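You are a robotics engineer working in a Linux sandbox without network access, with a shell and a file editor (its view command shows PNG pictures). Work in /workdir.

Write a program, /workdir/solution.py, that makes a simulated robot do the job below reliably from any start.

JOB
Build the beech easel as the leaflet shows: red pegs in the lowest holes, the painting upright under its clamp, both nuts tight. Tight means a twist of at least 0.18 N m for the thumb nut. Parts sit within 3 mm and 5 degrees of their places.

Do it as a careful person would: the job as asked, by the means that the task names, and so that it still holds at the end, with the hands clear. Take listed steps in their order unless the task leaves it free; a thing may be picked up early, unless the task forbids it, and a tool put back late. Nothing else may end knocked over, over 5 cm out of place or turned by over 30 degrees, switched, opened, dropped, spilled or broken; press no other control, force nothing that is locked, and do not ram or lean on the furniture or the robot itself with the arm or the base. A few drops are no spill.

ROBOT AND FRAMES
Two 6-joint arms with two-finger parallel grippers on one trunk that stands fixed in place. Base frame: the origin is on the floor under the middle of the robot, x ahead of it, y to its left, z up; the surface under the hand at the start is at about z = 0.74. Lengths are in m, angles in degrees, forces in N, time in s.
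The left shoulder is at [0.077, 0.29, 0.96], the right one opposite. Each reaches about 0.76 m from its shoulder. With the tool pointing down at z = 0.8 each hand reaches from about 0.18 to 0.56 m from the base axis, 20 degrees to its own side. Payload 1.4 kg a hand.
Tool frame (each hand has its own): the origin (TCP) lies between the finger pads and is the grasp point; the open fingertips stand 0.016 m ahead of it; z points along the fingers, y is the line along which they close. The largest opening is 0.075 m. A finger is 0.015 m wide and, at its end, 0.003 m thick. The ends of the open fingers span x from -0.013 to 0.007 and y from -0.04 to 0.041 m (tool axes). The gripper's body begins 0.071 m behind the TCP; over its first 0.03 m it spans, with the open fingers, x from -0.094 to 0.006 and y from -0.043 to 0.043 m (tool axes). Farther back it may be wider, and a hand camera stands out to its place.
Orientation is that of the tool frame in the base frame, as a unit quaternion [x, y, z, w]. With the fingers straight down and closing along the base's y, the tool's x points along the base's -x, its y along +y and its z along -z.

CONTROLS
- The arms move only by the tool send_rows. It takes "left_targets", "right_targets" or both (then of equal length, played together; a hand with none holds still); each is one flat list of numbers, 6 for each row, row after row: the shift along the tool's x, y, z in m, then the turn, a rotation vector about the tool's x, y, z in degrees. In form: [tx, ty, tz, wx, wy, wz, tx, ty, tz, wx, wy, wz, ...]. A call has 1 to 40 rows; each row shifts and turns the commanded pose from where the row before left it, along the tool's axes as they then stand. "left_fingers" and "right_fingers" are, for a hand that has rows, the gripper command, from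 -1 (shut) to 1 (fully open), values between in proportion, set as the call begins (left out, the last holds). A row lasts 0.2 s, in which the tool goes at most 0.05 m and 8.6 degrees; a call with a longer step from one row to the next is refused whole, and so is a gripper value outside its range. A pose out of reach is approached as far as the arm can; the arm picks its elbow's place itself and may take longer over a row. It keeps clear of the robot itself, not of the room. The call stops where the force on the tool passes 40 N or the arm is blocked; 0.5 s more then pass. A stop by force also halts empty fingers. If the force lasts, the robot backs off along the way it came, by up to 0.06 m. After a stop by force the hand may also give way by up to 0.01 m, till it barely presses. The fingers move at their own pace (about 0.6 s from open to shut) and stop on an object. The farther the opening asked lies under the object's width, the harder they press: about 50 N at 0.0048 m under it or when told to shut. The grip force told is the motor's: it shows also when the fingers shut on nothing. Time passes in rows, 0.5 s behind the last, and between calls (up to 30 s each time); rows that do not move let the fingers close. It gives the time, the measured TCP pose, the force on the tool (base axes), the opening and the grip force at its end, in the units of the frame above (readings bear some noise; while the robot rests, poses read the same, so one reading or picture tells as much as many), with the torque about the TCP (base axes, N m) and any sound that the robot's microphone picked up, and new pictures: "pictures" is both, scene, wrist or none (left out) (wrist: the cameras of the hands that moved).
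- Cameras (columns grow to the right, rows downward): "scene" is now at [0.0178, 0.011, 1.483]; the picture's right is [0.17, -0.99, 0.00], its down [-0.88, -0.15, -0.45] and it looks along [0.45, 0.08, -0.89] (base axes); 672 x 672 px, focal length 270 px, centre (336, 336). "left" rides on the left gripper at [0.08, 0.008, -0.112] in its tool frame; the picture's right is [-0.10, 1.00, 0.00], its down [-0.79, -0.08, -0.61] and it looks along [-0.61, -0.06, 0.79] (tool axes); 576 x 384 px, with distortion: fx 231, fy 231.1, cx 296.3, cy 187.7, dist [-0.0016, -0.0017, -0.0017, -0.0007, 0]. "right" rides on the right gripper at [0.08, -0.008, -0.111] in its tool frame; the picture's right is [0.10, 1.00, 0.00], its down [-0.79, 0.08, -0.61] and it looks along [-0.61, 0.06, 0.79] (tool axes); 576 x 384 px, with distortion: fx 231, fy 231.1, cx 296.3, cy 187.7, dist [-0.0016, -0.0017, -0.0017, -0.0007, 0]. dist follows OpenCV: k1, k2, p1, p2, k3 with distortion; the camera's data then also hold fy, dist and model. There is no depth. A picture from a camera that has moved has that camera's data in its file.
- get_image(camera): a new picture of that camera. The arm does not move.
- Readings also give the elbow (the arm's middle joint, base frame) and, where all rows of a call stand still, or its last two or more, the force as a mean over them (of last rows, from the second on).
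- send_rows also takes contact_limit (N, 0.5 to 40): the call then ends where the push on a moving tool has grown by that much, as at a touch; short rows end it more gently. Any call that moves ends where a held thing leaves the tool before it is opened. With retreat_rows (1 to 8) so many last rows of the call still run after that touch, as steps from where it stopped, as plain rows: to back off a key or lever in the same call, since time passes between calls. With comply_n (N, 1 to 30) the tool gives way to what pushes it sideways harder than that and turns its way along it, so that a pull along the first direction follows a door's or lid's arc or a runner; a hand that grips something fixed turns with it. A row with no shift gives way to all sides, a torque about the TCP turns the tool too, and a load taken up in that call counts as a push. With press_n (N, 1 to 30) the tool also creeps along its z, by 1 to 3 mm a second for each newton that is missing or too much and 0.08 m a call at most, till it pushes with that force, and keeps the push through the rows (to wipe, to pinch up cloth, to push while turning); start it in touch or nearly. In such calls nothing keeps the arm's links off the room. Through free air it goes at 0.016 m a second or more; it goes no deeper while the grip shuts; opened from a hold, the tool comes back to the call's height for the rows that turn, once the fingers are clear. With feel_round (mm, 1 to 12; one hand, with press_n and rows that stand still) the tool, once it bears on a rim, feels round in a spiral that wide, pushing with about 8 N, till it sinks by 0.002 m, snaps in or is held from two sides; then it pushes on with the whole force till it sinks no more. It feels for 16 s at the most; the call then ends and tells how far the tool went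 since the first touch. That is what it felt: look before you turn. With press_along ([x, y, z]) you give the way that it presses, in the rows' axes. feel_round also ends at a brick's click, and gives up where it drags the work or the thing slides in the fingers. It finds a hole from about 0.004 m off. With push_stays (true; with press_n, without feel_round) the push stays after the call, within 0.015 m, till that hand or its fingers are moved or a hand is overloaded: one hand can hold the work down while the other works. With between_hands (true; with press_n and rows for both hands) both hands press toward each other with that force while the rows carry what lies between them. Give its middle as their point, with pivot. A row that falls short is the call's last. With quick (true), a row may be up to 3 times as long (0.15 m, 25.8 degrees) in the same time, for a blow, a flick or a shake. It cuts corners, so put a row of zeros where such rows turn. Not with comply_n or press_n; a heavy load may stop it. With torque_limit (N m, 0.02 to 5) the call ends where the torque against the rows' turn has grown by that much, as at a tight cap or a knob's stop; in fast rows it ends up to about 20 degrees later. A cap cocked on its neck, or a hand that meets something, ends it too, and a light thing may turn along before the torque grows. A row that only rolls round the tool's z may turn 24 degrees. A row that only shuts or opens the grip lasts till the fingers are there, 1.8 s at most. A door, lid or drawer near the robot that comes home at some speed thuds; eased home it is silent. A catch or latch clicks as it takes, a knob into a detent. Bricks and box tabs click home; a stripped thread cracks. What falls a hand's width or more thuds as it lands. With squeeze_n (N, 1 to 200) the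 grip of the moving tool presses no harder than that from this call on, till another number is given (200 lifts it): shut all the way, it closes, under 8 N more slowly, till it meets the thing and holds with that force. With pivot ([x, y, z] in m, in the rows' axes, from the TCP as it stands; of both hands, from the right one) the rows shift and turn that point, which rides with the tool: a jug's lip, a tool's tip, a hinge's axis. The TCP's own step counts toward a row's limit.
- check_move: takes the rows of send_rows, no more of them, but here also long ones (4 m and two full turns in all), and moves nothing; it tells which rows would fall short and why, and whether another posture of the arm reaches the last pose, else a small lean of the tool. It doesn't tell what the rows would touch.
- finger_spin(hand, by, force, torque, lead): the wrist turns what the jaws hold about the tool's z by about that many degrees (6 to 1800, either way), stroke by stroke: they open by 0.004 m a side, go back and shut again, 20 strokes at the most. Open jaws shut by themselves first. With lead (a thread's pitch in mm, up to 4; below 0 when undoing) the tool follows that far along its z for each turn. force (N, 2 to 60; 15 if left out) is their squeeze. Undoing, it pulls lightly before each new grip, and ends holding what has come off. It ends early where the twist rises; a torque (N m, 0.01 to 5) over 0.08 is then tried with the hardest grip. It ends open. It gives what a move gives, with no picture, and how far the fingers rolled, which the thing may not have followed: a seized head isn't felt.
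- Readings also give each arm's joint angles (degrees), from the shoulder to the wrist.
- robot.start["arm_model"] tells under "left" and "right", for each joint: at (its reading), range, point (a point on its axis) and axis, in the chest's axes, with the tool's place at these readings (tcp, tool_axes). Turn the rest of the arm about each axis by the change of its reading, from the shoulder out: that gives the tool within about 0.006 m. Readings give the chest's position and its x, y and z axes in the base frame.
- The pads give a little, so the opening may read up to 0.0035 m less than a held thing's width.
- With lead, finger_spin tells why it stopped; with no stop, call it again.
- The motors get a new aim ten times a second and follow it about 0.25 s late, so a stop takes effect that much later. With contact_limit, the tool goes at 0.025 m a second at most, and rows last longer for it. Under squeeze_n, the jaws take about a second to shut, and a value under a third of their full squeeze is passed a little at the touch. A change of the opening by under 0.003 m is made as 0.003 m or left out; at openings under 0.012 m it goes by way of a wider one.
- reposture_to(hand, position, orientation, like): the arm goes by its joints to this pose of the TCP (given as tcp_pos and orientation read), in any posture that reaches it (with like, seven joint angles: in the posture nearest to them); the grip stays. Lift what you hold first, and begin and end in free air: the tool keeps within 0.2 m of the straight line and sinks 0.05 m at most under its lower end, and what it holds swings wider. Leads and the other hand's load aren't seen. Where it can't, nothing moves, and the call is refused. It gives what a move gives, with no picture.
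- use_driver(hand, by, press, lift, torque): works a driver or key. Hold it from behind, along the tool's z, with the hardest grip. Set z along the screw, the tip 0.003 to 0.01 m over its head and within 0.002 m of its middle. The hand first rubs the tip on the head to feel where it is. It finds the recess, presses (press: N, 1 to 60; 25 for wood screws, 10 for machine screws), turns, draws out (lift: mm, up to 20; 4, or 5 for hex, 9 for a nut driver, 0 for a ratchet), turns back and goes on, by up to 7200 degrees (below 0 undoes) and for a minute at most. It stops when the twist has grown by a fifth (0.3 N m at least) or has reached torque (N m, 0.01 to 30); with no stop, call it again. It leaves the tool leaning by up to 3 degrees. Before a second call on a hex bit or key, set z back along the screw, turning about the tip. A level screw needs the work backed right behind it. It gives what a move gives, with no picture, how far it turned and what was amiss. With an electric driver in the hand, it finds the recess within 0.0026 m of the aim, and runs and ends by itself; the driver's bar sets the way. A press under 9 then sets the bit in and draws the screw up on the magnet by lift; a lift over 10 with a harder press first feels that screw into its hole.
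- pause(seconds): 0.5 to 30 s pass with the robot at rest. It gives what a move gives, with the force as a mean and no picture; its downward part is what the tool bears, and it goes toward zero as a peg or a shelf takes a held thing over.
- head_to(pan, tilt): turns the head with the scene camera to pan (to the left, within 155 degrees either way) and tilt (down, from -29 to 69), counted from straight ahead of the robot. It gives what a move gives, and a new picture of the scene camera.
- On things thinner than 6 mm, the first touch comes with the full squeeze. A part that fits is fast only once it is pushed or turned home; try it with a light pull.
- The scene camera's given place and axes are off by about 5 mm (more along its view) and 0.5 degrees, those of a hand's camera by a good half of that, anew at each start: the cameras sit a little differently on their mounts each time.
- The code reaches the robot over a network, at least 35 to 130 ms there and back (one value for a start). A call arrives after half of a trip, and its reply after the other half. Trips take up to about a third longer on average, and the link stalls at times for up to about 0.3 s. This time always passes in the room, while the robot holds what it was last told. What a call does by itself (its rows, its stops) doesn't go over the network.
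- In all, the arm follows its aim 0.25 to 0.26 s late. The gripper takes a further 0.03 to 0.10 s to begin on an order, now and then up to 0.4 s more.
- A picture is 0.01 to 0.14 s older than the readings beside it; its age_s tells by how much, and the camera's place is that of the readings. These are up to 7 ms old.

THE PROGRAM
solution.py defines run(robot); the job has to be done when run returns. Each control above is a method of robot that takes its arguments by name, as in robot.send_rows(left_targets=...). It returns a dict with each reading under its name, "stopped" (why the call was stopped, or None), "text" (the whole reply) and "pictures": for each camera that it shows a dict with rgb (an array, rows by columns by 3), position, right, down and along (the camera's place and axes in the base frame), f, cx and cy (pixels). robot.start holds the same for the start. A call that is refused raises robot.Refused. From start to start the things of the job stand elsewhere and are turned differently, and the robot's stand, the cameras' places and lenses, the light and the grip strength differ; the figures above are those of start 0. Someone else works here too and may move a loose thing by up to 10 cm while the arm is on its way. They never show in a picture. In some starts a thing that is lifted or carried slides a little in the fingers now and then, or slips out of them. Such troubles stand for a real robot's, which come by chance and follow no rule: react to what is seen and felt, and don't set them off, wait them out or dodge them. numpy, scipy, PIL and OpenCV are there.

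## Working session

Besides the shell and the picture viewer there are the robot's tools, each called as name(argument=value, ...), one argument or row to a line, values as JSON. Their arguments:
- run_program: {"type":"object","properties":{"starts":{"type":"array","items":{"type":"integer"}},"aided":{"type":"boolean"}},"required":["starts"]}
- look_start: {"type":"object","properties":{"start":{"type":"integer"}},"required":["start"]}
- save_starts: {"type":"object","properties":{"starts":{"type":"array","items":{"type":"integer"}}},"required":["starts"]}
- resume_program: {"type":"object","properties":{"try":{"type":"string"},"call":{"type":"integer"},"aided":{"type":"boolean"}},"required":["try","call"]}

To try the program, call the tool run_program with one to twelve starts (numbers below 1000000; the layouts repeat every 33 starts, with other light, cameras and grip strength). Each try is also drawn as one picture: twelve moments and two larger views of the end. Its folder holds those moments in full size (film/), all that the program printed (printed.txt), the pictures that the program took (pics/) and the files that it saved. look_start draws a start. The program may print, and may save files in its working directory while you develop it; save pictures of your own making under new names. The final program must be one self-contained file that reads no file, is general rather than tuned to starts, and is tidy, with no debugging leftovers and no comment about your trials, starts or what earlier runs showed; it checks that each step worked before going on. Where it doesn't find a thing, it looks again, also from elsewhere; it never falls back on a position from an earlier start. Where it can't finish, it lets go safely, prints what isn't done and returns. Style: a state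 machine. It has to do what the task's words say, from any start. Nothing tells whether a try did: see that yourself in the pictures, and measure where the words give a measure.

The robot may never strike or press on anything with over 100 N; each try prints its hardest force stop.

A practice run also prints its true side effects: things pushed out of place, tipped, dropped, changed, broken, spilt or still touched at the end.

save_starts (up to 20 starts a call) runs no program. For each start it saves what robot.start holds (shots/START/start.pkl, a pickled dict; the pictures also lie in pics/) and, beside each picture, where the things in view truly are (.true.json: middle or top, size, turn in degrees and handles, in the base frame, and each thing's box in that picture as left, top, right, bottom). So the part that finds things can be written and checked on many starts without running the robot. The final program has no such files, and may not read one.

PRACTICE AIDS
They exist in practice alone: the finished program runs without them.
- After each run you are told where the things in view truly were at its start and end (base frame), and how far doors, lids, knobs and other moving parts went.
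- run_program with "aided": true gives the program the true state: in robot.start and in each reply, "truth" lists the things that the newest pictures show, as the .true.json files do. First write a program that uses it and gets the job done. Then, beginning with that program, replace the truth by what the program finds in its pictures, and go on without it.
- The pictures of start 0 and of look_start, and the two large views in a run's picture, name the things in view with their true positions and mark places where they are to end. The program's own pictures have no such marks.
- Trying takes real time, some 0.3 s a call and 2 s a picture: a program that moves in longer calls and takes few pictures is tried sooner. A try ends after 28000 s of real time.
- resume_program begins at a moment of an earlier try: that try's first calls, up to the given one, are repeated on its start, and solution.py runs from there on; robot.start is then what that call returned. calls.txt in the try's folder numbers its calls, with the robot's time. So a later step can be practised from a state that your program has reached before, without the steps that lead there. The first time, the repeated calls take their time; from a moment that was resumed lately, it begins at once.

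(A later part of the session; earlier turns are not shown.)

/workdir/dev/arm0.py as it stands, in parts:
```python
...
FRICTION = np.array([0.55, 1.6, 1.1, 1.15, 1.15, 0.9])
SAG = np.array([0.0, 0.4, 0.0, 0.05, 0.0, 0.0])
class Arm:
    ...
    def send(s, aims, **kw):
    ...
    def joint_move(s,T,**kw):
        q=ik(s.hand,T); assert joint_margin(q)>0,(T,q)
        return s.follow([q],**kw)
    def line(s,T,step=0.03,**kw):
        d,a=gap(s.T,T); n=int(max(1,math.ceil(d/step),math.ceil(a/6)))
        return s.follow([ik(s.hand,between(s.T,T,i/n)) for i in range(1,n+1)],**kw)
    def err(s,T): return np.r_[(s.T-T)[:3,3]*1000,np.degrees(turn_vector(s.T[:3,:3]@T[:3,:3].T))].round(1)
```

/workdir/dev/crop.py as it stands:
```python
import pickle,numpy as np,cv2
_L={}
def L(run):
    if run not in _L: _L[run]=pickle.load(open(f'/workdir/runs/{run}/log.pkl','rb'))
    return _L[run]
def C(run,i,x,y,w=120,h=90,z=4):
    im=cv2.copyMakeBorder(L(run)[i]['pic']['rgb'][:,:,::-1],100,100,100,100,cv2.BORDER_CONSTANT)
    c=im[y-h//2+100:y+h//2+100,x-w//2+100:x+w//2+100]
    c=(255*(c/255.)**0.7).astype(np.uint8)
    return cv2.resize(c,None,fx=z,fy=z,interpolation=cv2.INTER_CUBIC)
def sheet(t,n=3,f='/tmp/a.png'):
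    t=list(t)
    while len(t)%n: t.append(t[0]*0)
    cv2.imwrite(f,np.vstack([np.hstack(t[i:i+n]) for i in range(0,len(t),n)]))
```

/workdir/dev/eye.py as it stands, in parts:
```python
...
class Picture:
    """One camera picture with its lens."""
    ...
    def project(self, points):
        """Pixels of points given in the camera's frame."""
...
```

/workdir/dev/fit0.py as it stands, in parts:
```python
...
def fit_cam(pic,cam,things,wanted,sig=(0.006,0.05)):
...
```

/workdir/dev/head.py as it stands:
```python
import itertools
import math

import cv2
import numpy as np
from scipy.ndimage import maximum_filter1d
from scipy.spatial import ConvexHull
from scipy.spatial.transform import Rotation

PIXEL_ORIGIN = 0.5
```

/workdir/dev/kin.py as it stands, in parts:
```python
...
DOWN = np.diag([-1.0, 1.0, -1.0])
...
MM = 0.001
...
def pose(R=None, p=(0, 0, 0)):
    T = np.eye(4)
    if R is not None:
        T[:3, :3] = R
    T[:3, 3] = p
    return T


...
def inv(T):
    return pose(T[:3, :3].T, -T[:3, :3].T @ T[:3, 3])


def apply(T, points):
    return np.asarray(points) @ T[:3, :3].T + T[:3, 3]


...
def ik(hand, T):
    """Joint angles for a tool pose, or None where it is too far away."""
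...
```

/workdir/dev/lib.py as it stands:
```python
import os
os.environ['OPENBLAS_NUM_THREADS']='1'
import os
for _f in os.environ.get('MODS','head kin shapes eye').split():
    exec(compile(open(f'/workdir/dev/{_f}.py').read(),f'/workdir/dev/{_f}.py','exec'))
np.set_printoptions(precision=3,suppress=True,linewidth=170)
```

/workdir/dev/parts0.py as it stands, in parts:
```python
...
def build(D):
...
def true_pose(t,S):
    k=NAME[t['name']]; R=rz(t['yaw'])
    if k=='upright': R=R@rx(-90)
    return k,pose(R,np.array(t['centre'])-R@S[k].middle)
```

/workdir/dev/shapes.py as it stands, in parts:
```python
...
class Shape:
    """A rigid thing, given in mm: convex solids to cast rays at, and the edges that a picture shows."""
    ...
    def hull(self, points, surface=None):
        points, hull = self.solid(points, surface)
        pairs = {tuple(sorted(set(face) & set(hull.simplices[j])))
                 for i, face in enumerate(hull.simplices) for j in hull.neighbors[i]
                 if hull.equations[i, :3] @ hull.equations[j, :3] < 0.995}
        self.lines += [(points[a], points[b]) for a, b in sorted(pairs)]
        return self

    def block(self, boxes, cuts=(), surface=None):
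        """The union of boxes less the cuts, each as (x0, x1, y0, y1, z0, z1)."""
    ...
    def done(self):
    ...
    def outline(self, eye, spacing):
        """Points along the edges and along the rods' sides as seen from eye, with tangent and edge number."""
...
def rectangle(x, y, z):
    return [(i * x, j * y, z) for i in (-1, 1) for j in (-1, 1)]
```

View /workdir/start0/pics/000_scene.png

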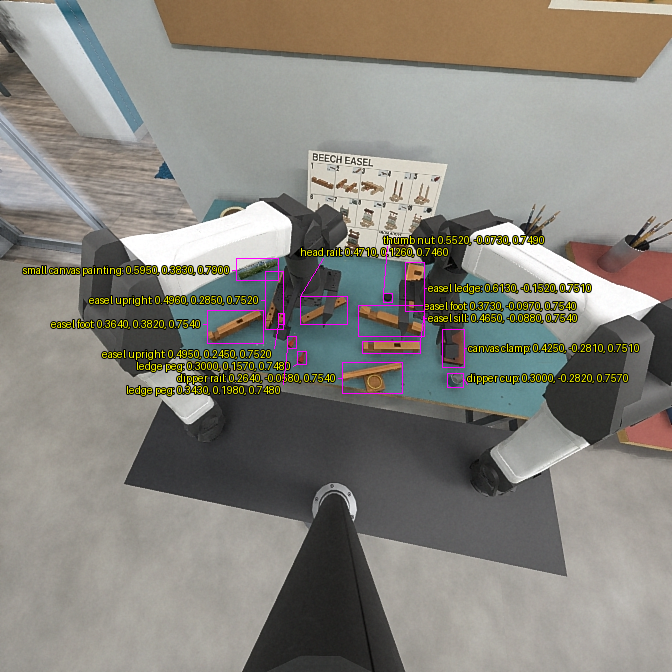

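```bash
cd /workdir/dev; cat ../solution.py | tail -60; python3 -c "
from crop import *
l=L('010_start0')
for i,e in enumerate(l): print(i,e.get('tag'),e.get('opening'),list(e.keys()) if i<2 else '')
"
```

```text
                t=twist(A,B); rows.append(np.r_[t[:3],np.degrees(t[3:])]); A=B
            last=aim
        s.aim=last
        for i in range(0,len(rows),40):
            k=dict(kw)
            if i+40<len(rows): k.pop('pictures',None)
            r=s.robot.send_rows(**{s.hand+'_targets':[float(v) for v in np.concatenate(rows[i:i+40])]},**k)
            s.read(r)
            if r['stopped'] or 'out of reach' in r['text']: print('STOP',r['stopped'],[l for l in r['text'].split('\n') if 'hand' in l])
        return r
    def follow(s, qs, hold=0, **kw):
        aims=[]; last=s.q.copy()
        for q in qs:
            way=np.where(abs(q-last)>0.12,np.sign(q-last),0)
            last=np.where(way!=0,q,last)
            aims.append(last+SAG+way*FRICTION)
        return s.send(aims+[aims[-1]]*hold,**kw)
    def joint_move(s,T,**kw):
        q=ik(s.hand,T); assert joint_margin(q)>0,(T,q)
        return s.follow([q],**kw)
    def line(s,T,step=0.03,**kw):
        d,a=gap(s.T,T); n=int(max(1,math.ceil(d/step),math.ceil(a/6)))
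        return s.follow([ik(s.hand,between(s.T,T,i/n)) for i in range(1,n+1)],**kw)
    def err(s,T): return np.r_[(s.T-T)[:3,3]*1000,np.degrees(turn_vector(s.T[:3,:3]@T[:3,:3].T))].round(1)
import pickle
def run(robot):
    arms={h:Arm(robot,h) for h in HANDS}; log=[]
    l,r=arms['left'],arms['right']
    def shot(tag,scene=False):
        p=robot.get_image(camera='right'); p2=robot.get_image(camera='left')
        l.read(l.reply); 
        d=dict(tag=tag,pic=p['pictures']['right'],own=p2['pictures']['left'],Tl=l.T,Tr=r.T,ql=l.q,qr=r.q,opening=l.reply['left_opening'])
        if scene: d['scene']=robot.get_image(camera='scene')['pictures']['scene']
        log.append(d); pickle.dump(log,open('log.pkl','wb'))
        if len(log)==1: print(p.keys(),p['text'])
    r.joint_move(pose(rz(70)@ry(-55)@DOWN,[0.36,-0.05,0.90]),hold=2)
    for yaw,tilt,z in ((0,0,0.84),(45,0,0.84),(90,0,0.84),(-45,0,0.84),(-90,0,0.84),(-90,70,0.93),(-90,35,0.88)):
        T=pose(rz(yaw)@ry(-tilt)@DOWN,[0.40,0.13,z])
        if margin('left',T)<2: print('skip',yaw,tilt); continue
        l.joint_move(T,hold=2); shot((yaw,tilt),scene=yaw==0)
    l.joint_move(pose(rz(80)@DOWN,[0.40,0.13,0.85]),hold=2)
    for f in (0.3,-0.3,-0.6,-1,1):
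        l.send([l.aim]*4,left_fingers=f); shot(('f',f)); print(f,l.reply['left_opening'],l.reply['left_grasp_force'])
    l.joint_move(pose(rz(30)@DOWN,[0.25,0.5,1.0]))
    T=pose(DOWN,[0.35,-0.2,0.9])
    r.joint_move(T,hold=3); print('before',r.q-r.aim)
    t=time.time() if 0 else 0
    x=robot.reposture_to(hand='right',position=[0.35,-0.25,0.92],orientation=[0,1,0,0]); r.read(x); r.aim=ik('right',pose(DOWN,[0.35,-0.25,0.92])); print(x['text'][:900]); print('reposture',r.q-r.aim)
    def probe():
        q0=r.aim.copy(); r.send([q0+4]*4); a=r.q-r.aim; r.send([q0-4]*4); b=r.q-r.aim; r.send([q0]); print('centre',(a+b)/2,'band',(b-a)/2)
    probe()
    x=robot.check_move(right_targets=[0.2,0,0.05,0,0,0]); print(x.keys(),x['text'])
    x=robot.check_move(right_targets=[0.02,0,0.05,0,0,0]); print(x['text'])
    # a touch on the bare table
    r.joint_move(pose(DOWN,[0.4,-0.42,0.78]),right_fingers=-1,hold=3)
    before=r.aim.copy()
    x=robot.send_rows(right_targets=[0,0,0.005,0,0,0]*12,contact_limit=4); r.read(x); print(x['stopped'],x['text'][:700])
    r.aim=r.q.copy()
    r.line(pose(DOWN,[0.4,-0.42,0.82])); probe()
    head=robot.head_to(pan=0,tilt=62); log.append(dict(tag='head',scene=head['pictures']['scene'])); pickle.dump(log,open('log.pkl','wb'))
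0 (0, 0) 0.075 ['tag', 'pic', 'own', 'Tl', 'Tr', 'ql', 'qr', 'opening', 'scene']
1 (45, 0) 0.075 ['tag', 'pic', 'own', 'Tl', 'Tr', 'ql', 'qr', 'opening']
2 (90, 0) 0.075 
3 (-45, 0) 0.075 
4 (-90, 0) 0.075 
5 (-90, 70) 0.075 
6 (-90, 35) 0.075 
7 ('f', 0.3) 0.049 
8 ('f', -0.3) 0.026 
9 ('f', -0.6) 0.015 
10 ('f', -1) 0.0 
11 ('f', 1) 0.0746 
12 head None 
```

```bash
cd /workdir/dev; python3 -c "
from crop import *
l=L('010_start0')
t=[]
for i in (0,1,2,3,4,5,6,7,10):
    im=l[i]['pic']['rgb'][:,:,::-1]
    t.append((255*(im/255.)**0.6).astype(np.uint8))
sheet(t,3)
"
```

```text
(no output)
```

View /tmp/a.png

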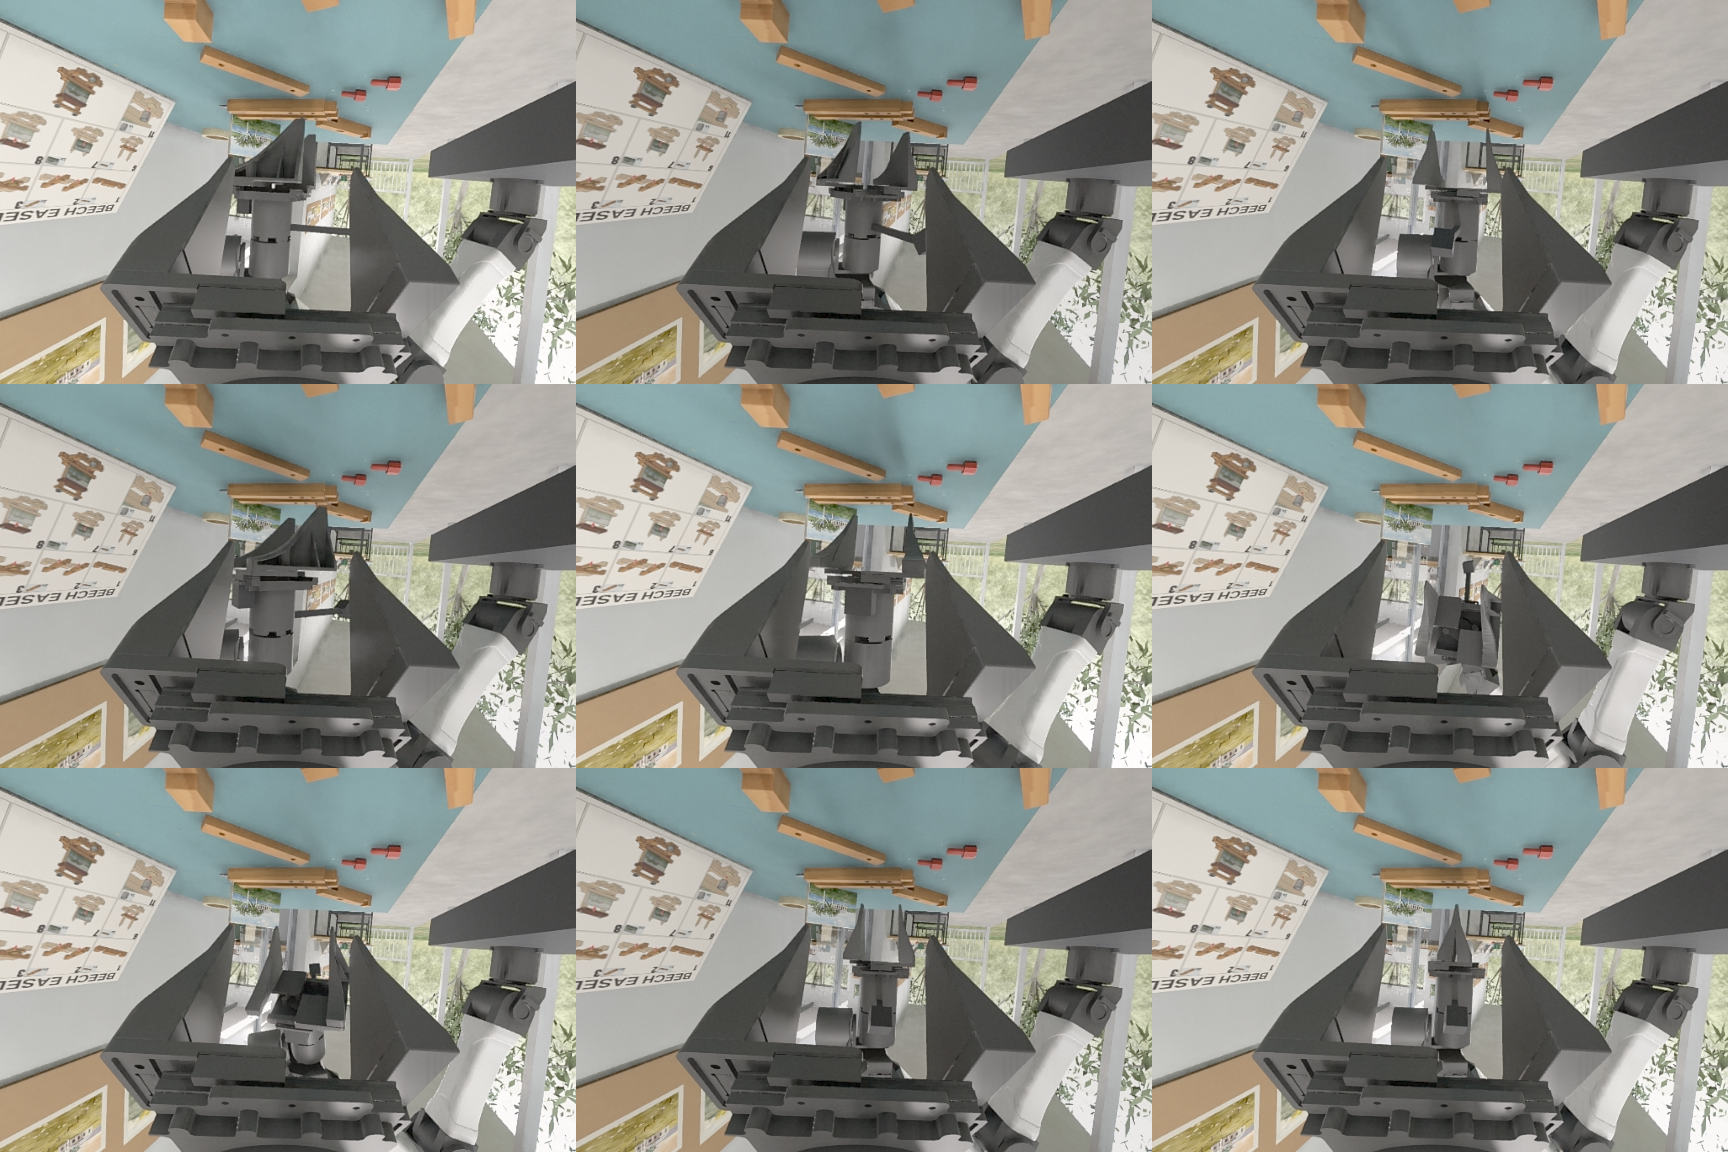

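```bash
cd /workdir/dev; cat > g0.py <<'EOF'
import os; os.environ['MODS']='head kin shapes eye parts0'
from lib import *
import json
from crop import L,sheet
from fit0 import fit_cam
D=json.load(open('dims.json')); S=build(D)
l=L('010_start0')
tr=L('009_start0')[0]['truth']
things=[(S[k],T) for k,T in (true_pose(t,S) for t in tr if t['name'] in NAME)]
ims=[]
for i in (0,2,4,5,10,6):
    e=l[i]; pic=Picture(e['pic'])
    cam,E,q=fit_cam(pic,pic.read_pose,things,range(len(things)))
    own=Picture(e['own']); cam2,E2,q2=fit_cam(own,own.read_pose,things,range(len(things)))
    T=cam2@inv(own.read_pose)@e['Tl'] if q2>0.3 else e['Tl']
    print(i,q,q2,len(E2.pixel))
    z=4; x0,y0,w,h=200,105,170,210
    im=(255*(pic.rgb[y0:y0+h,x0:x0+w,::-1]/255)**0.55).astype(np.uint8)
    im=cv2.resize(im,None,fx=z,fy=z,interpolation=cv2.INTER_CUBIC)
    def P(p): return tuple(((pic.project(apply(inv(cam)@T,np.array(p)*MM))-[x0,y0]+0.5)*z).astype(int))
    # grid in the plane facing the camera
    ax=0 if i in(0,) else 1
    if i in (5,6):
        for a in range(-100,101,20):
            cv2.line(im,P([a,-60,-71]),P([a,60,-71]),(0,255,255),1)
        for a in range(-60,61,20):
            cv2.line(im,P([-100,a,-71]),P([100,a,-71]),(0,255,255),1)
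    else:
      for a in range(-100,101,20):
        p=lambda u,v:[u,0,v] if ax==0 else [-44*0,u,v]
        cv2.line(im,P(p(a,20)),P(p(a,-200)),(0,255,255) if a else (0,0,255),1)
      for v in range(20,-201,-20):
        cv2.line(im,P(p(-100,v)),P(p(100,v)),(0,255,255) if v else (0,0,255),1)
    ims.append(im[::-1,::-1])
sheet(ims,3)
EOF
python3 g0.py
```

```text
0 0.5591549118686815 0.513353351270759 1298
2 0.562071108384381 0.44218520316317983 812
4 0.5582458088075851 0.27256351735812007 1034
5 0.5713617189403067 0.6665502915925082 473
10 0.5677919445488615 0.4153624918954636 806
6 0.570956672394226 0.5832357420723415 877
```

View /tmp/a.png

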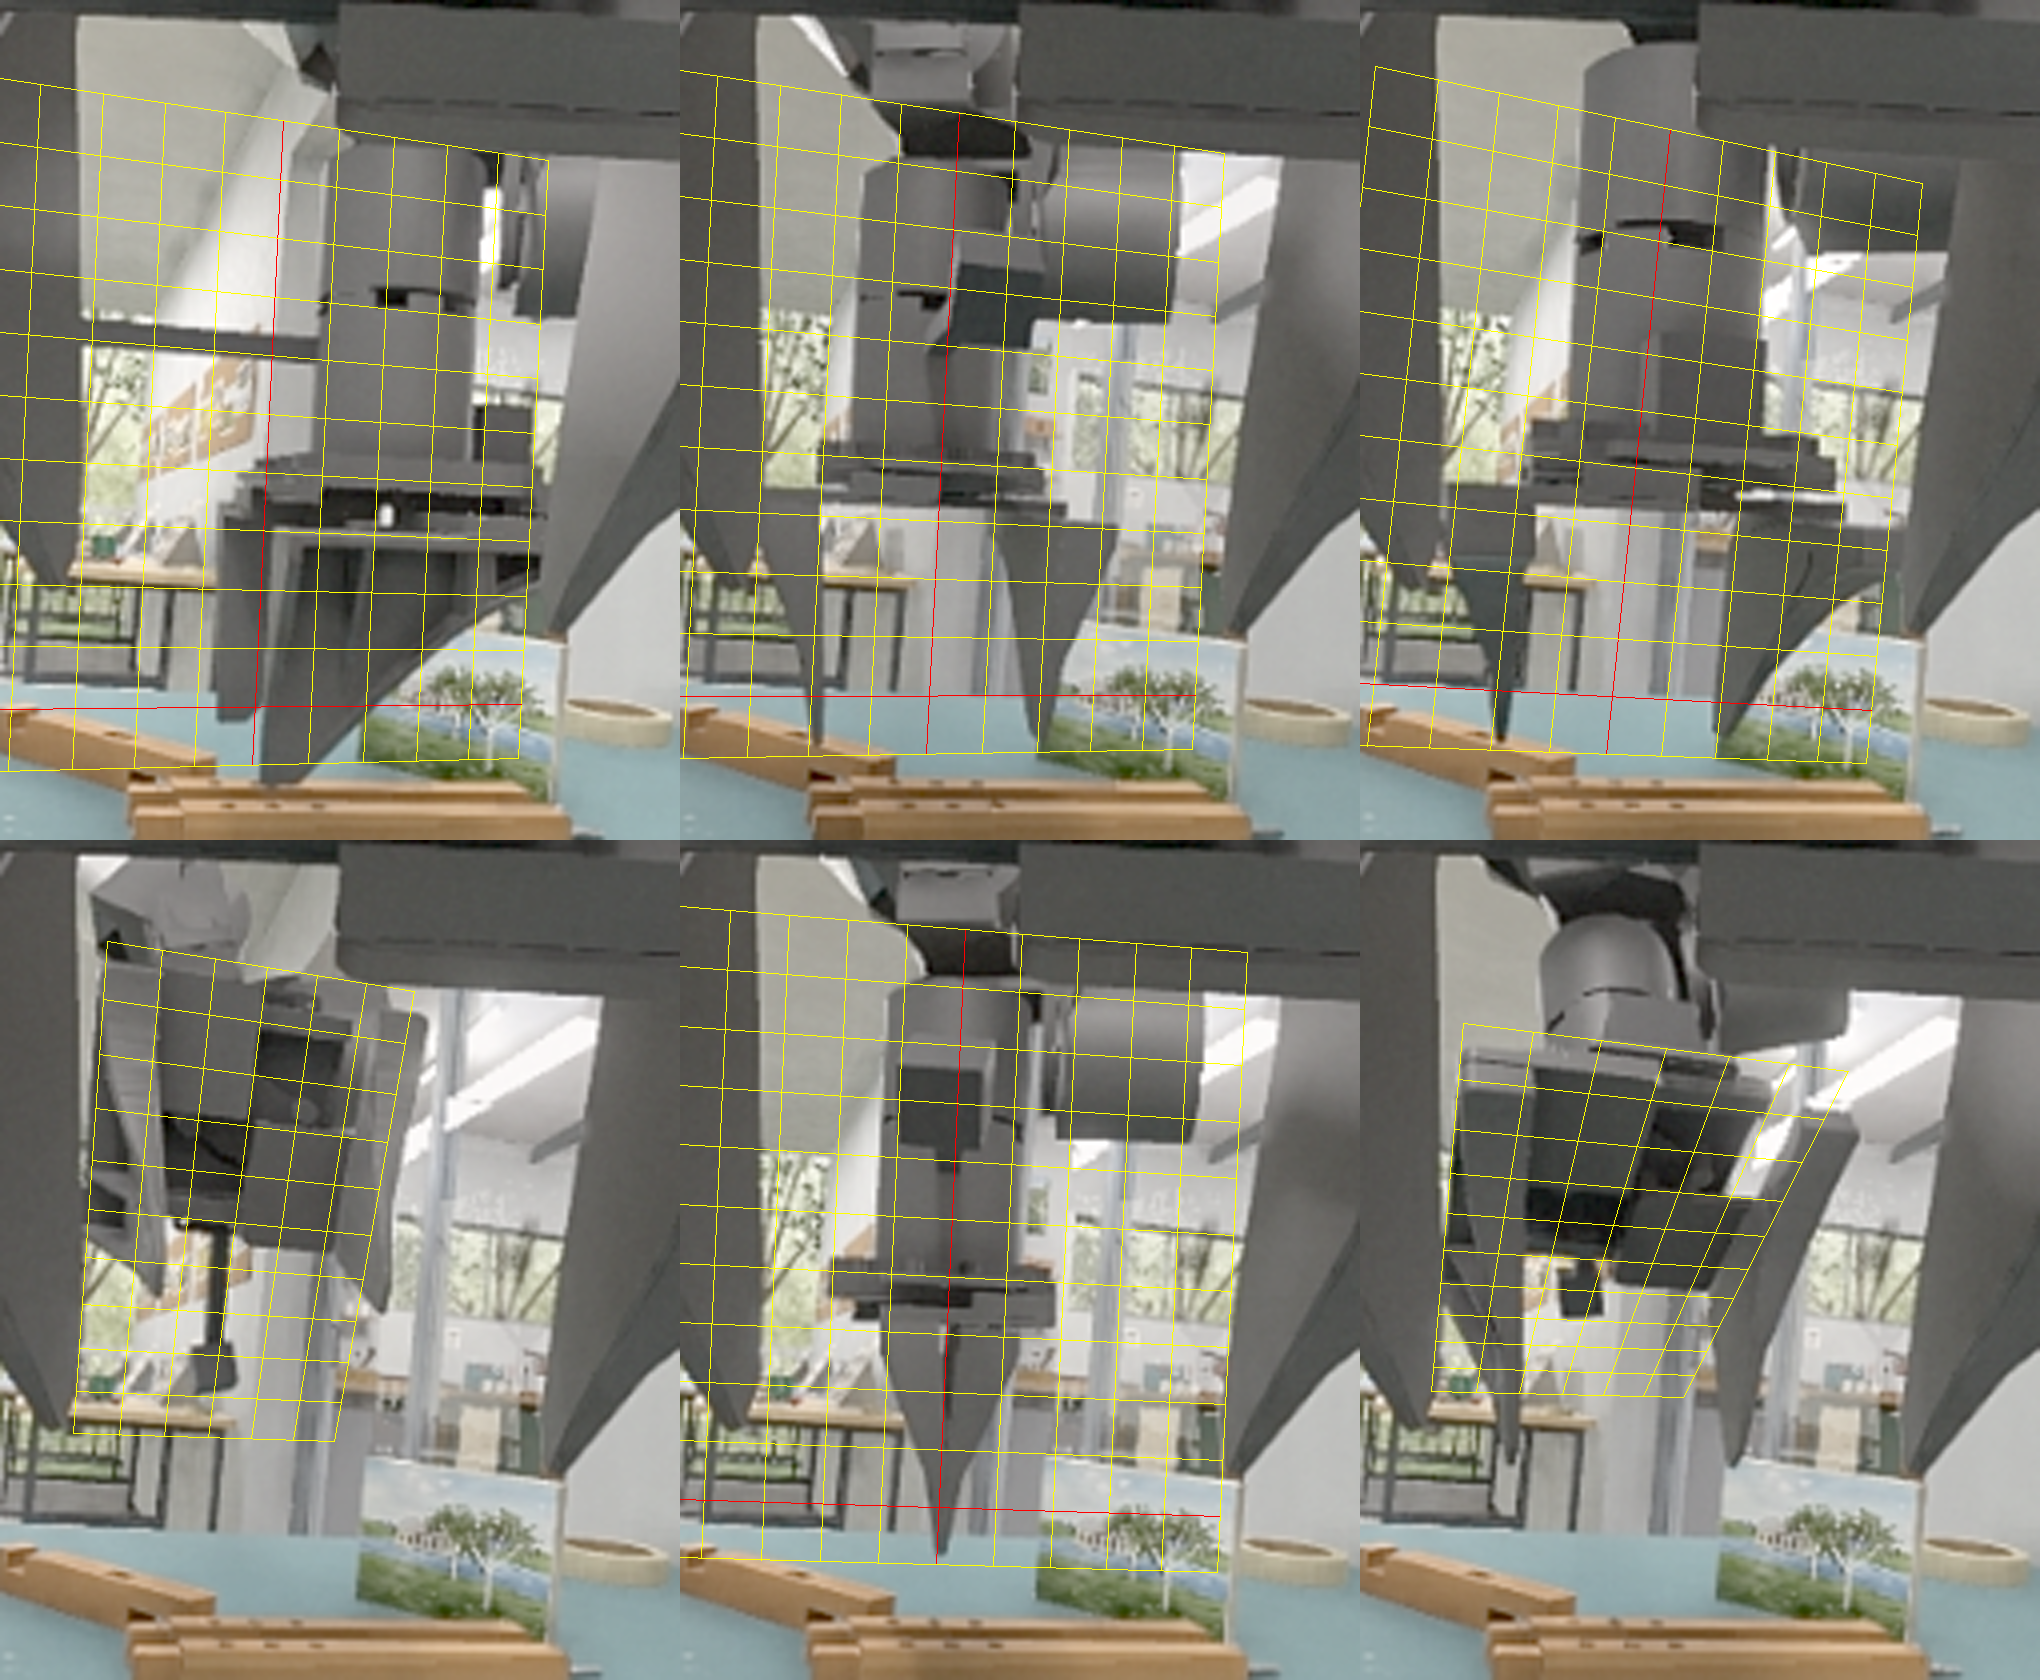

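```bash
cd /workdir/dev; cat > g1.py <<'EOF'
import os; os.environ['MODS']='head kin shapes eye parts0'
from lib import *
import json,pickle,sys
from crop import L,sheet
from fit0 import fit_cam
D=json.load(open('dims.json')); S=build(D)
l=L('010_start0')
tr=L('009_start0')[0]['truth']
things=[(S[k],T) for k,T in (true_pose(t,S) for t in tr if t['name'] in NAME)]
try: cams=pickle.load(open('/tmp/g1.pkl','rb'))
except Exception:
    cams={}
    for i in range(12):
        e=l[i]; pic=Picture(e['pic'])
        cam,E,q=fit_cam(pic,pic.read_pose,things,range(len(things)))
        own=Picture(e['own']); cam2,E2,q2=fit_cam(own,own.read_pose,things,range(len(things)))
        cams[i]=(cam,cam2@inv(own.read_pose)@e['Tl'])
    pickle.dump(cams,open('/tmp/g1.pkl','wb'))
# z, x0, x1, y0, y1
SEC=[(16,-5,6,0,2.5),(0,-19,6.5,0,5),(-20,-46,7,0,11),(-34,-72,7,1,18),(-42,-92,7,1,21),(-62,-92,7,1,24)]
def lines(op):
    out=[]
    for s in(-1,1):
        R=[[(x0,s*(op+y0),z),(x1,s*(op+y0),z),(x1,s*(op+y1),z),(x0,s*(op+y1),z)] for z,x0,x1,y0,y1 in SEC]
        for a,b in zip(R,R[1:]): out+=list(zip(a,b))
        for r in (R[0],R[-1]): out+=list(zip(r,r[1:]+r[:1]))
    b=Shape('black').block([(-94,6,-43,43,-84,-62)]).block([(-94,-72,-15,15,-102,-84)]).block([(-20,75,4,12,-122,-114)]).rod((-44,0,-84),(-44,0,-190),29)
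    Rc=np.array([[-0.097,-0.7865,-0.6099],[0.995,-0.0773,-0.0586],[0,-0.6127,0.7903]])
    b.hull([Rc@np.array(p)+[80,8,-111] for p in rectangle(12,12,0)+rectangle(12,12,-20)])
    p,_,_=b.done().outline(np.array([0,0.3,0]),0.002)
    return out,p*1000
if __name__=='__main__':
  ims=[]
  for i in (0,1,5,3,10,6):
    e=l[i]; pic=Picture(e['pic']); cam,T=cams[i]
    z=4; x0,y0,w,h=210,105,160,180
    im=(255*(pic.rgb[y0:y0+h,x0:x0+w,::-1]/255)**0.55).astype(np.uint8)
    im=cv2.resize(im,None,fx=z,fy=z,interpolation=cv2.INTER_CUBIC)
    def P(p): return tuple(((pic.project(apply(inv(cam)@T,np.array(p)*MM))-[x0,y0]+0.5)*z).astype(int))
    ls,pts=lines(e['opening']*500)
    for a,b in ls: cv2.line(im,P(a),P(b),(0,255,255),1)
    for p in pts: cv2.circle(im,P(p),1,(0,255,0),-1)
    ims.append(im[::-1,::-1])
  sheet(ims,3)
  ims=[]
  for i in (11,8):
    e=l[i]; pic=Picture(e['own']); cam=pic.read_pose; T=e['Tl']
    z=2.5; x0,y0,w,h=90,130,400,254
    im=(255*(pic.rgb[y0:y0+h,x0:x0+w,::-1]/255)**0.55).astype(np.uint8)
    im=cv2.resize(im,None,fx=z,fy=z,interpolation=cv2.INTER_CUBIC)
    ls,pts=lines(e['opening']*500)
    for a,b in ls: cv2.line(im,P(a),P(b),(0,255,255),1)
    ims.append(im)
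  sheet(ims,2,'/tmp/b.png')
EOF
python3 g1.py
```

```text
(no output)
```

View /tmp/a.png

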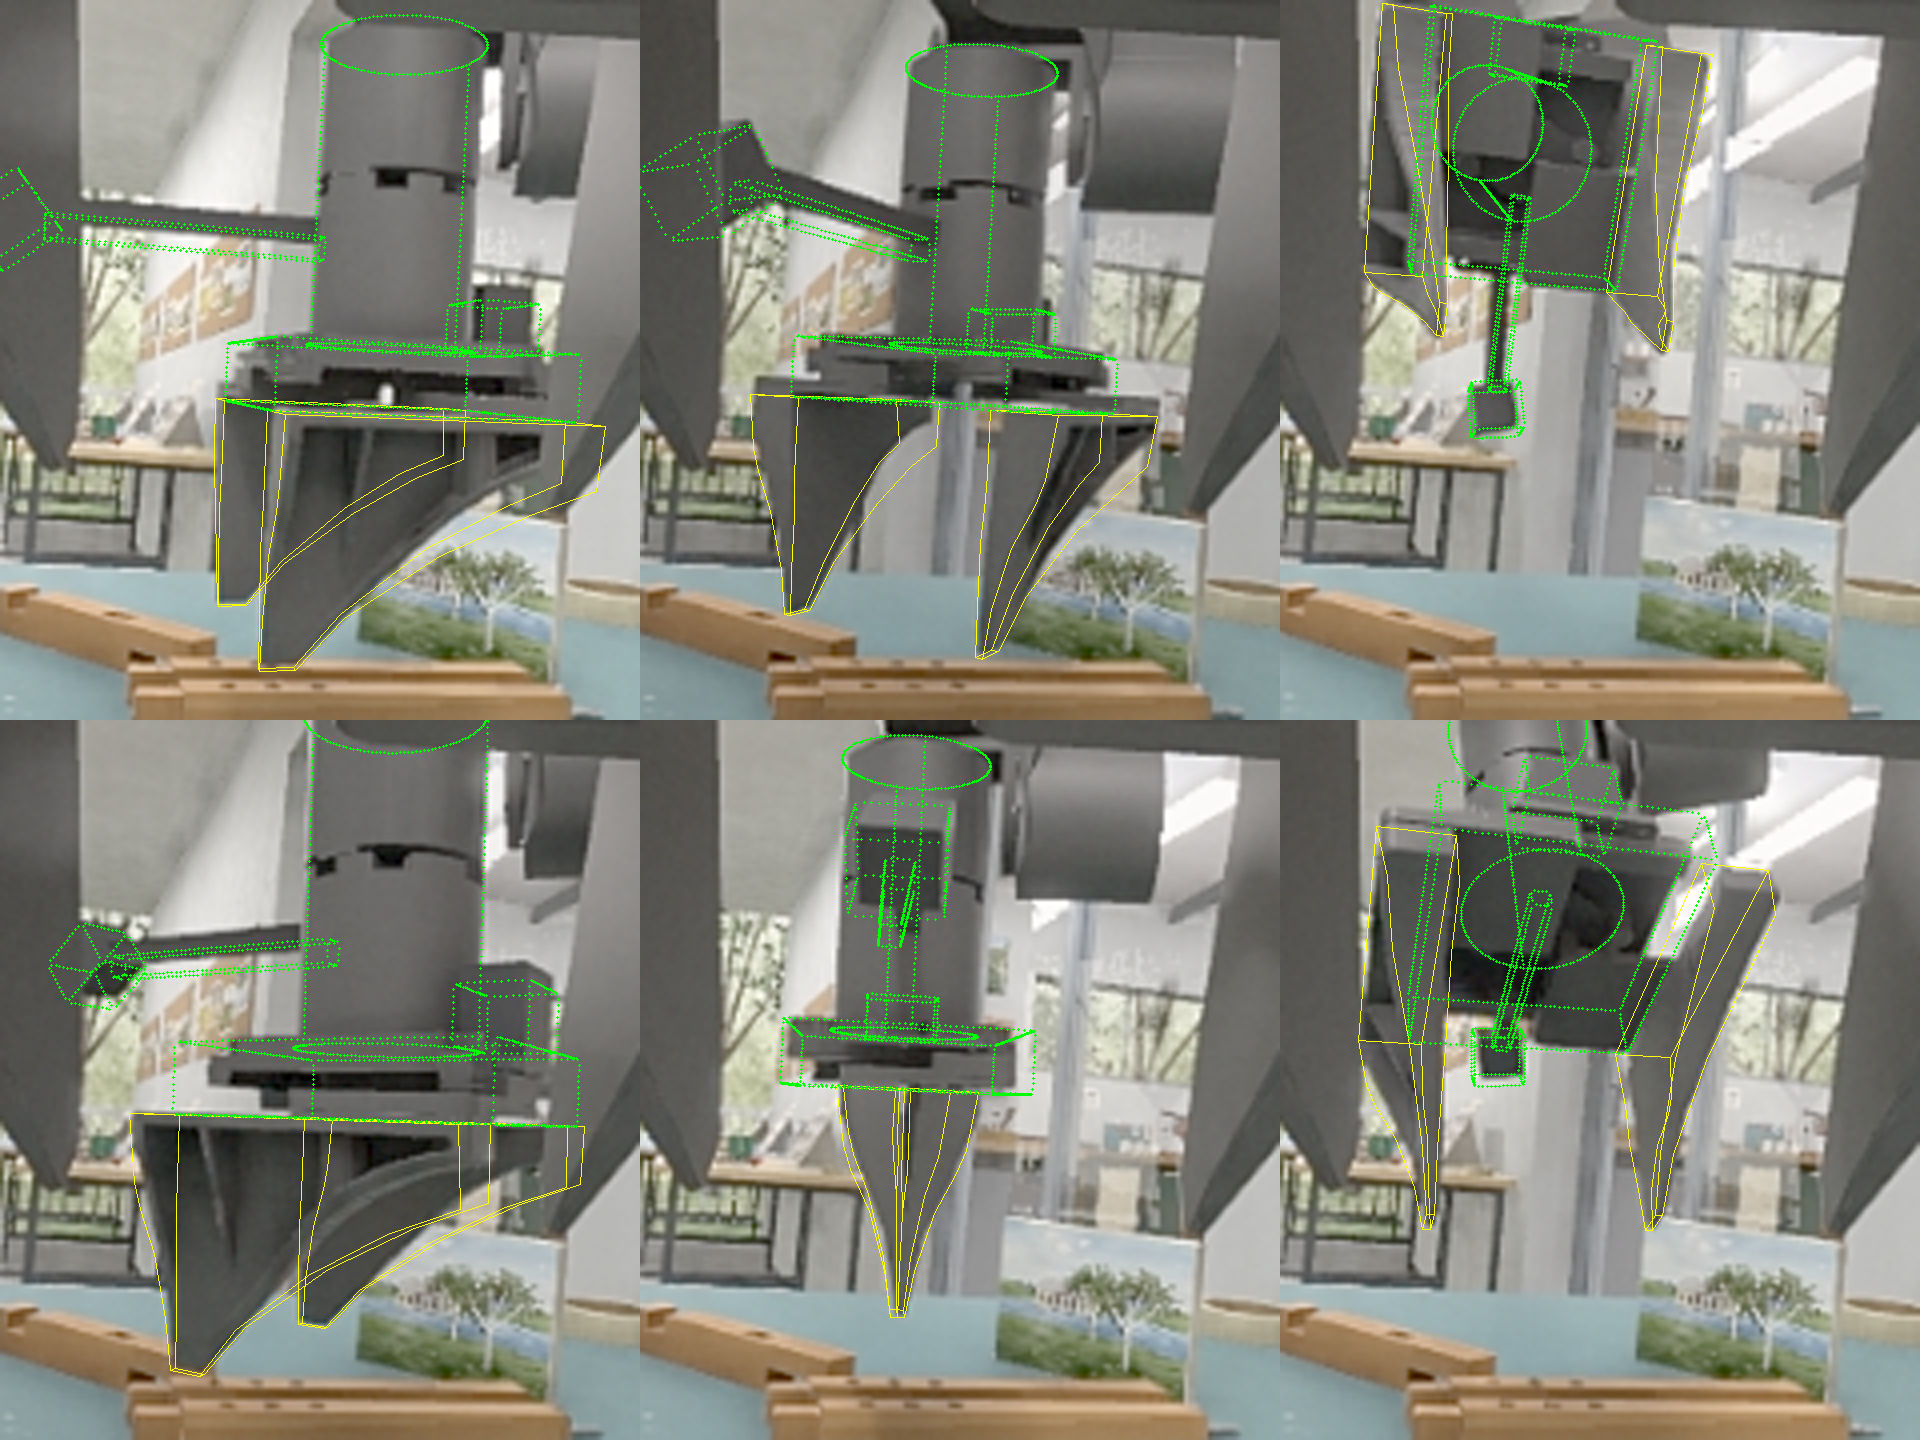

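View /tmp/b.png

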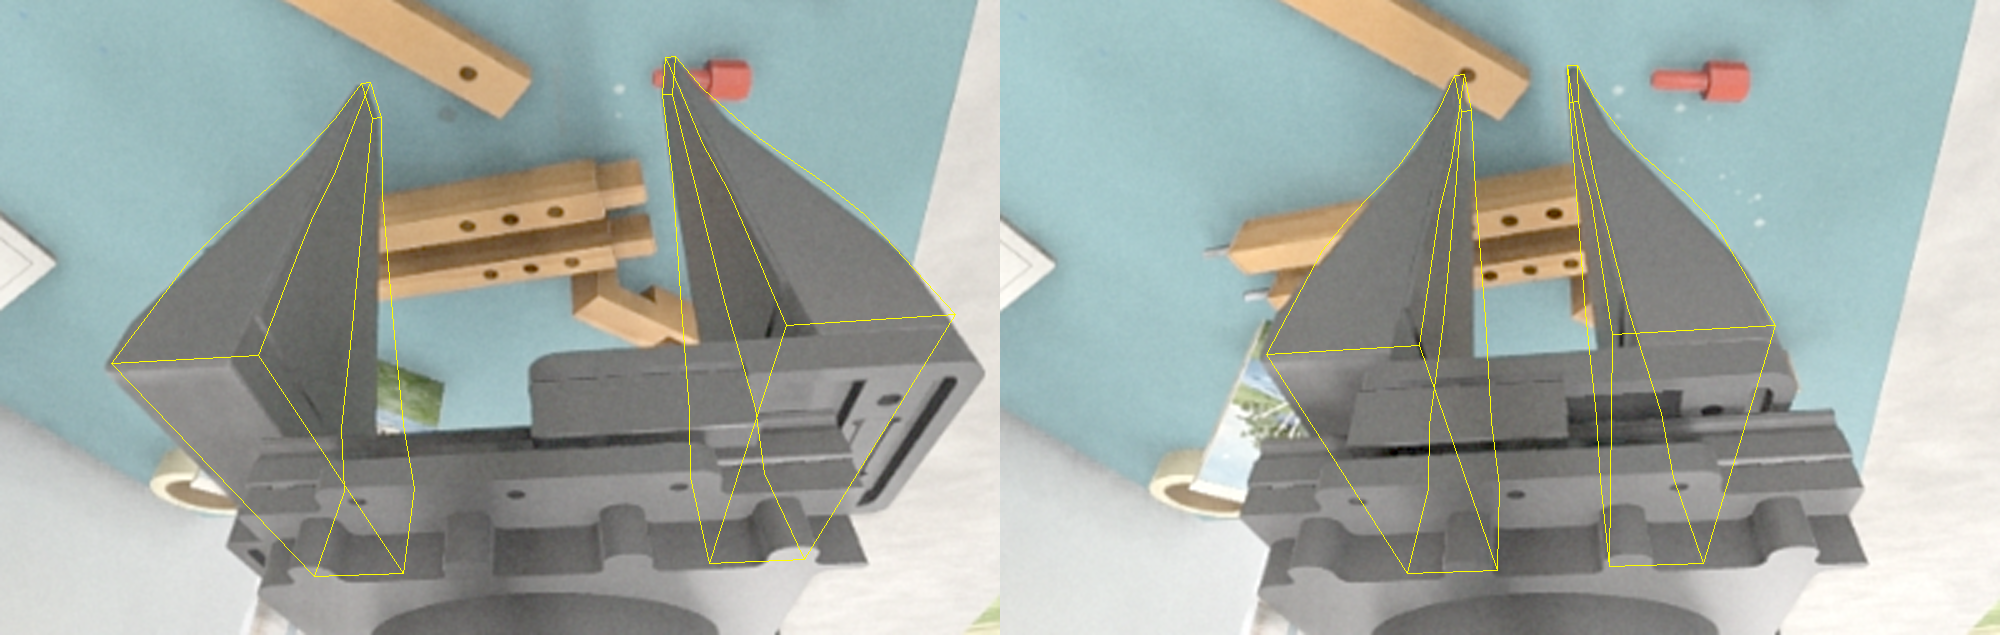

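```bash
cd /workdir/dev; cat > /tmp/x.py <<'EOF'
import pickle
def run(robot):
    a=Arm(robot,'right'); log=[]; rng=np.random.default_rng(1)
    T0=pose(DOWN,[0.40,-0.25,0.86])
    a.joint_move(T0,hold=4); a.line(T0,hold=3)
    def rec(tag,goal=None): log.append((tag,a.aim.copy(),a.q.copy(),goal,a.reply['time_s']))
    # creep in one direction
    for sgn in (1,-1):
        a.send([a.q+SAG+sgn*(FRICTION+1)]*4); rec('c0')
        for i in range(14):
            a.send([a.aim+sgn*0.08]*2); rec('creep%d'%sgn)
    # dither
    for mode in range(3):
      for k in range(6):
        T=T0@pose(None,rng.uniform(-0.004,0.004,3)); g=ik('right',T)
        aims=[]
        if mode==0:
            for i,e in enumerate(np.linspace(0.6,-0.5,12)): aims+=[g+SAG+(-1)**i*(FRICTION+e)]*3
        if mode==1:
            for i,e in enumerate(np.linspace(2.0,0.6,18)): aims+=[g+SAG+(-1)**i*(FRICTION*e)]*2
        if mode==2:
            for i,e in enumerate(np.linspace(2.2,0.8,36)): aims+=[g+SAG+(-1)**i*(FRICTION*e*0.6)]
        a.send(aims+[g+SAG]*2); rec('dither%d'%mode,g); print(mode,(a.q-g).round(2),a.err(T))
    pickle.dump(log,open('log.pkl','wb'))
EOF
cat head.py kin.py arm0.py /tmp/x.py > ../solution.py
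```

```text
(no output)
```

run_program(
  starts=[0],
)

```text
start 0: the program ran to its end; ended at 228 s after 68 calls; force stops 0; side effects: none; picture: runs/011_start0/film.png
truly, at the start (base frame, m): easel sill middle [0.465, -0.088, 0.754], turned 79.0 degrees; easel foot middle [0.364, 0.382, 0.754], turned -140.0 degrees; easel foot middle [0.373, -0.097, 0.754], turned -171.0 degrees; dipper rail middle [0.264, -0.058, 0.754], turned -69.0 degrees; dipper cup middle [0.3, -0.282, 0.757], turned -91.0 degrees; easel upright middle [0.495, 0.245, 0.752], turned -91.0 degrees; ledge peg middle [0.3, 0.157, 0.748], turned -100.0 degrees; easel upright middle [0.496, 0.285, 0.752], turned -90.0 degrees; ledge peg middle [0.343, 0.198, 0.748], turned -107.0 degrees; easel ledge middle [0.613, -0.152, 0.751], turned 174.0 degrees; small canvas painting middle [0.595, 0.383, 0.79], turned -51.0 degrees; canvas clamp middle [0.425, -0.281, 0.751], turned -1.0 degrees; head rail middle [0.471, 0.126, 0.746], turned 130.0 degrees; thumb nut middle [0.552, -0.073, 0.749], turned -55.0 degrees; thumb nut middle [0.545, -0.253, 0.749], turned -137.0 degrees
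truly, at the end (base frame, m): easel sill middle [0.465, -0.088, 0.754], turned 79.0 degrees; easel foot middle [0.364, 0.382, 0.754], turned -140.0 degrees; easel foot middle [0.373, -0.097, 0.754], turned -171.0 degrees; dipper rail middle [0.264, -0.058, 0.754], turned -69.0 degrees; dipper cup middle [0.3, -0.282, 0.757], turned -91.0 degrees; easel upright middle [0.495, 0.245, 0.752], turned -91.0 degrees; ledge peg middle [0.3, 0.157, 0.748], turned -100.0 degrees; easel upright middle [0.496, 0.285, 0.752], turned -90.0 degrees; ledge peg middle [0.343, 0.198, 0.748], turned -107.0 degrees; easel ledge middle [0.613, -0.152, 0.751], turned 174.0 degrees; small canvas painting middle [0.595, 0.383, 0.79], turned -51.0 degrees; canvas clamp middle [0.397, -0.366, 0.751], turned -3.0 degrees; head rail middle [0.471, 0.126, 0.746], turned 130.0 degrees; thumb nut middle [0.552, -0.073, 0.749], turned -55.0 degrees; thumb nut middle [0.545, -0.253, 0.749], turned -137.0 degrees
0 [-0.02  0.75 -0.61  0.26  0.18 -0.04] [ 1.2 -0.5 -2.  -0.2  0.4  0. ]
0 [-0.29  0.54  0.1   0.11  0.01 -0.17] [-1.8 -2.1 -3.2 -0.1  0.7 -0.1]
0 [-0.07  0.49  0.38 -0.15  0.01  0.04] [-2.4 -0.7 -4.1 -0.1  0.7 -0.1]
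0 [-0.04  0.88 -0.22  0.27 -0.06  0.06] [-1.4 -0.2 -4.  -0.1  0.9 -0.1]
0 [-0.04  0.82 -0.34  0.52  0.2  -0.03] [-1.5 -1.1 -3.1 -0.3  1.  -0. ]
0 [-0.12  0.48 -0.26  0.46  0.01 -0.05] [-1.2 -0.9 -1.5 -0.1  0.7 -0.1]
1 [-0.17  0.84 -0.65  0.52  0.02 -0.24] [ 0.2 -1.2 -2.2 -0.1  0.7  0.1]
1 [ 0.11  0.73 -0.49  0.37  0.13 -0.09] [-0.1  0.2 -2.2 -0.2  0.6  0.2]
1 [-0.15  0.8   0.22  0.37  0.12 -0.15] [-4.1 -1.9 -4.9 -0.3  1.4  0. ]
1 [-0.19  0.4   0.31  0.15  0.11 -0.19] [-2.9 -2.  -3.2 -0.2  0.8  0. ]
1 [-0.06  0.42 -0.39  0.61  0.13 -0.39] [-0.9 -1.2 -0.6 -0.2  0.6  0.3]
1 [-0.01  0.37  0.12  0.45  0.11 -0.22] [-3.2 -1.  -2.1 -0.2  0.9  0.2]
2 [ 0.02 -0.02  0.15  0.21  0.14 -0.19] [-1.7 -0.6 -0.2 -0.2  0.3  0.2]
2 [ 0.02  0.28 -0.05  0.27  0.11 -0.32] [-1.3 -0.6 -1.2 -0.2  0.5  0.3]
2 [ 0.06  0.81 -0.12  0.35  0.15 -0.26] [-2.2 -0.6 -3.9 -0.3  1.   0.3]
2 [-0.17  0.57  0.05  0.41  0.1  -0.42] [-2.8 -2.  -3.  -0.2  1.   0.3]
2 [-0.1   0.05  0.35  0.21  0.11 -0.44] [-2.8 -1.7 -1.3 -0.2  0.6  0.3]
2 [ 0.09  0.94 -0.13  0.14  0.12 -0.23] [-1.6 -0.2 -4.7 -0.2  0.9  0.3]
```

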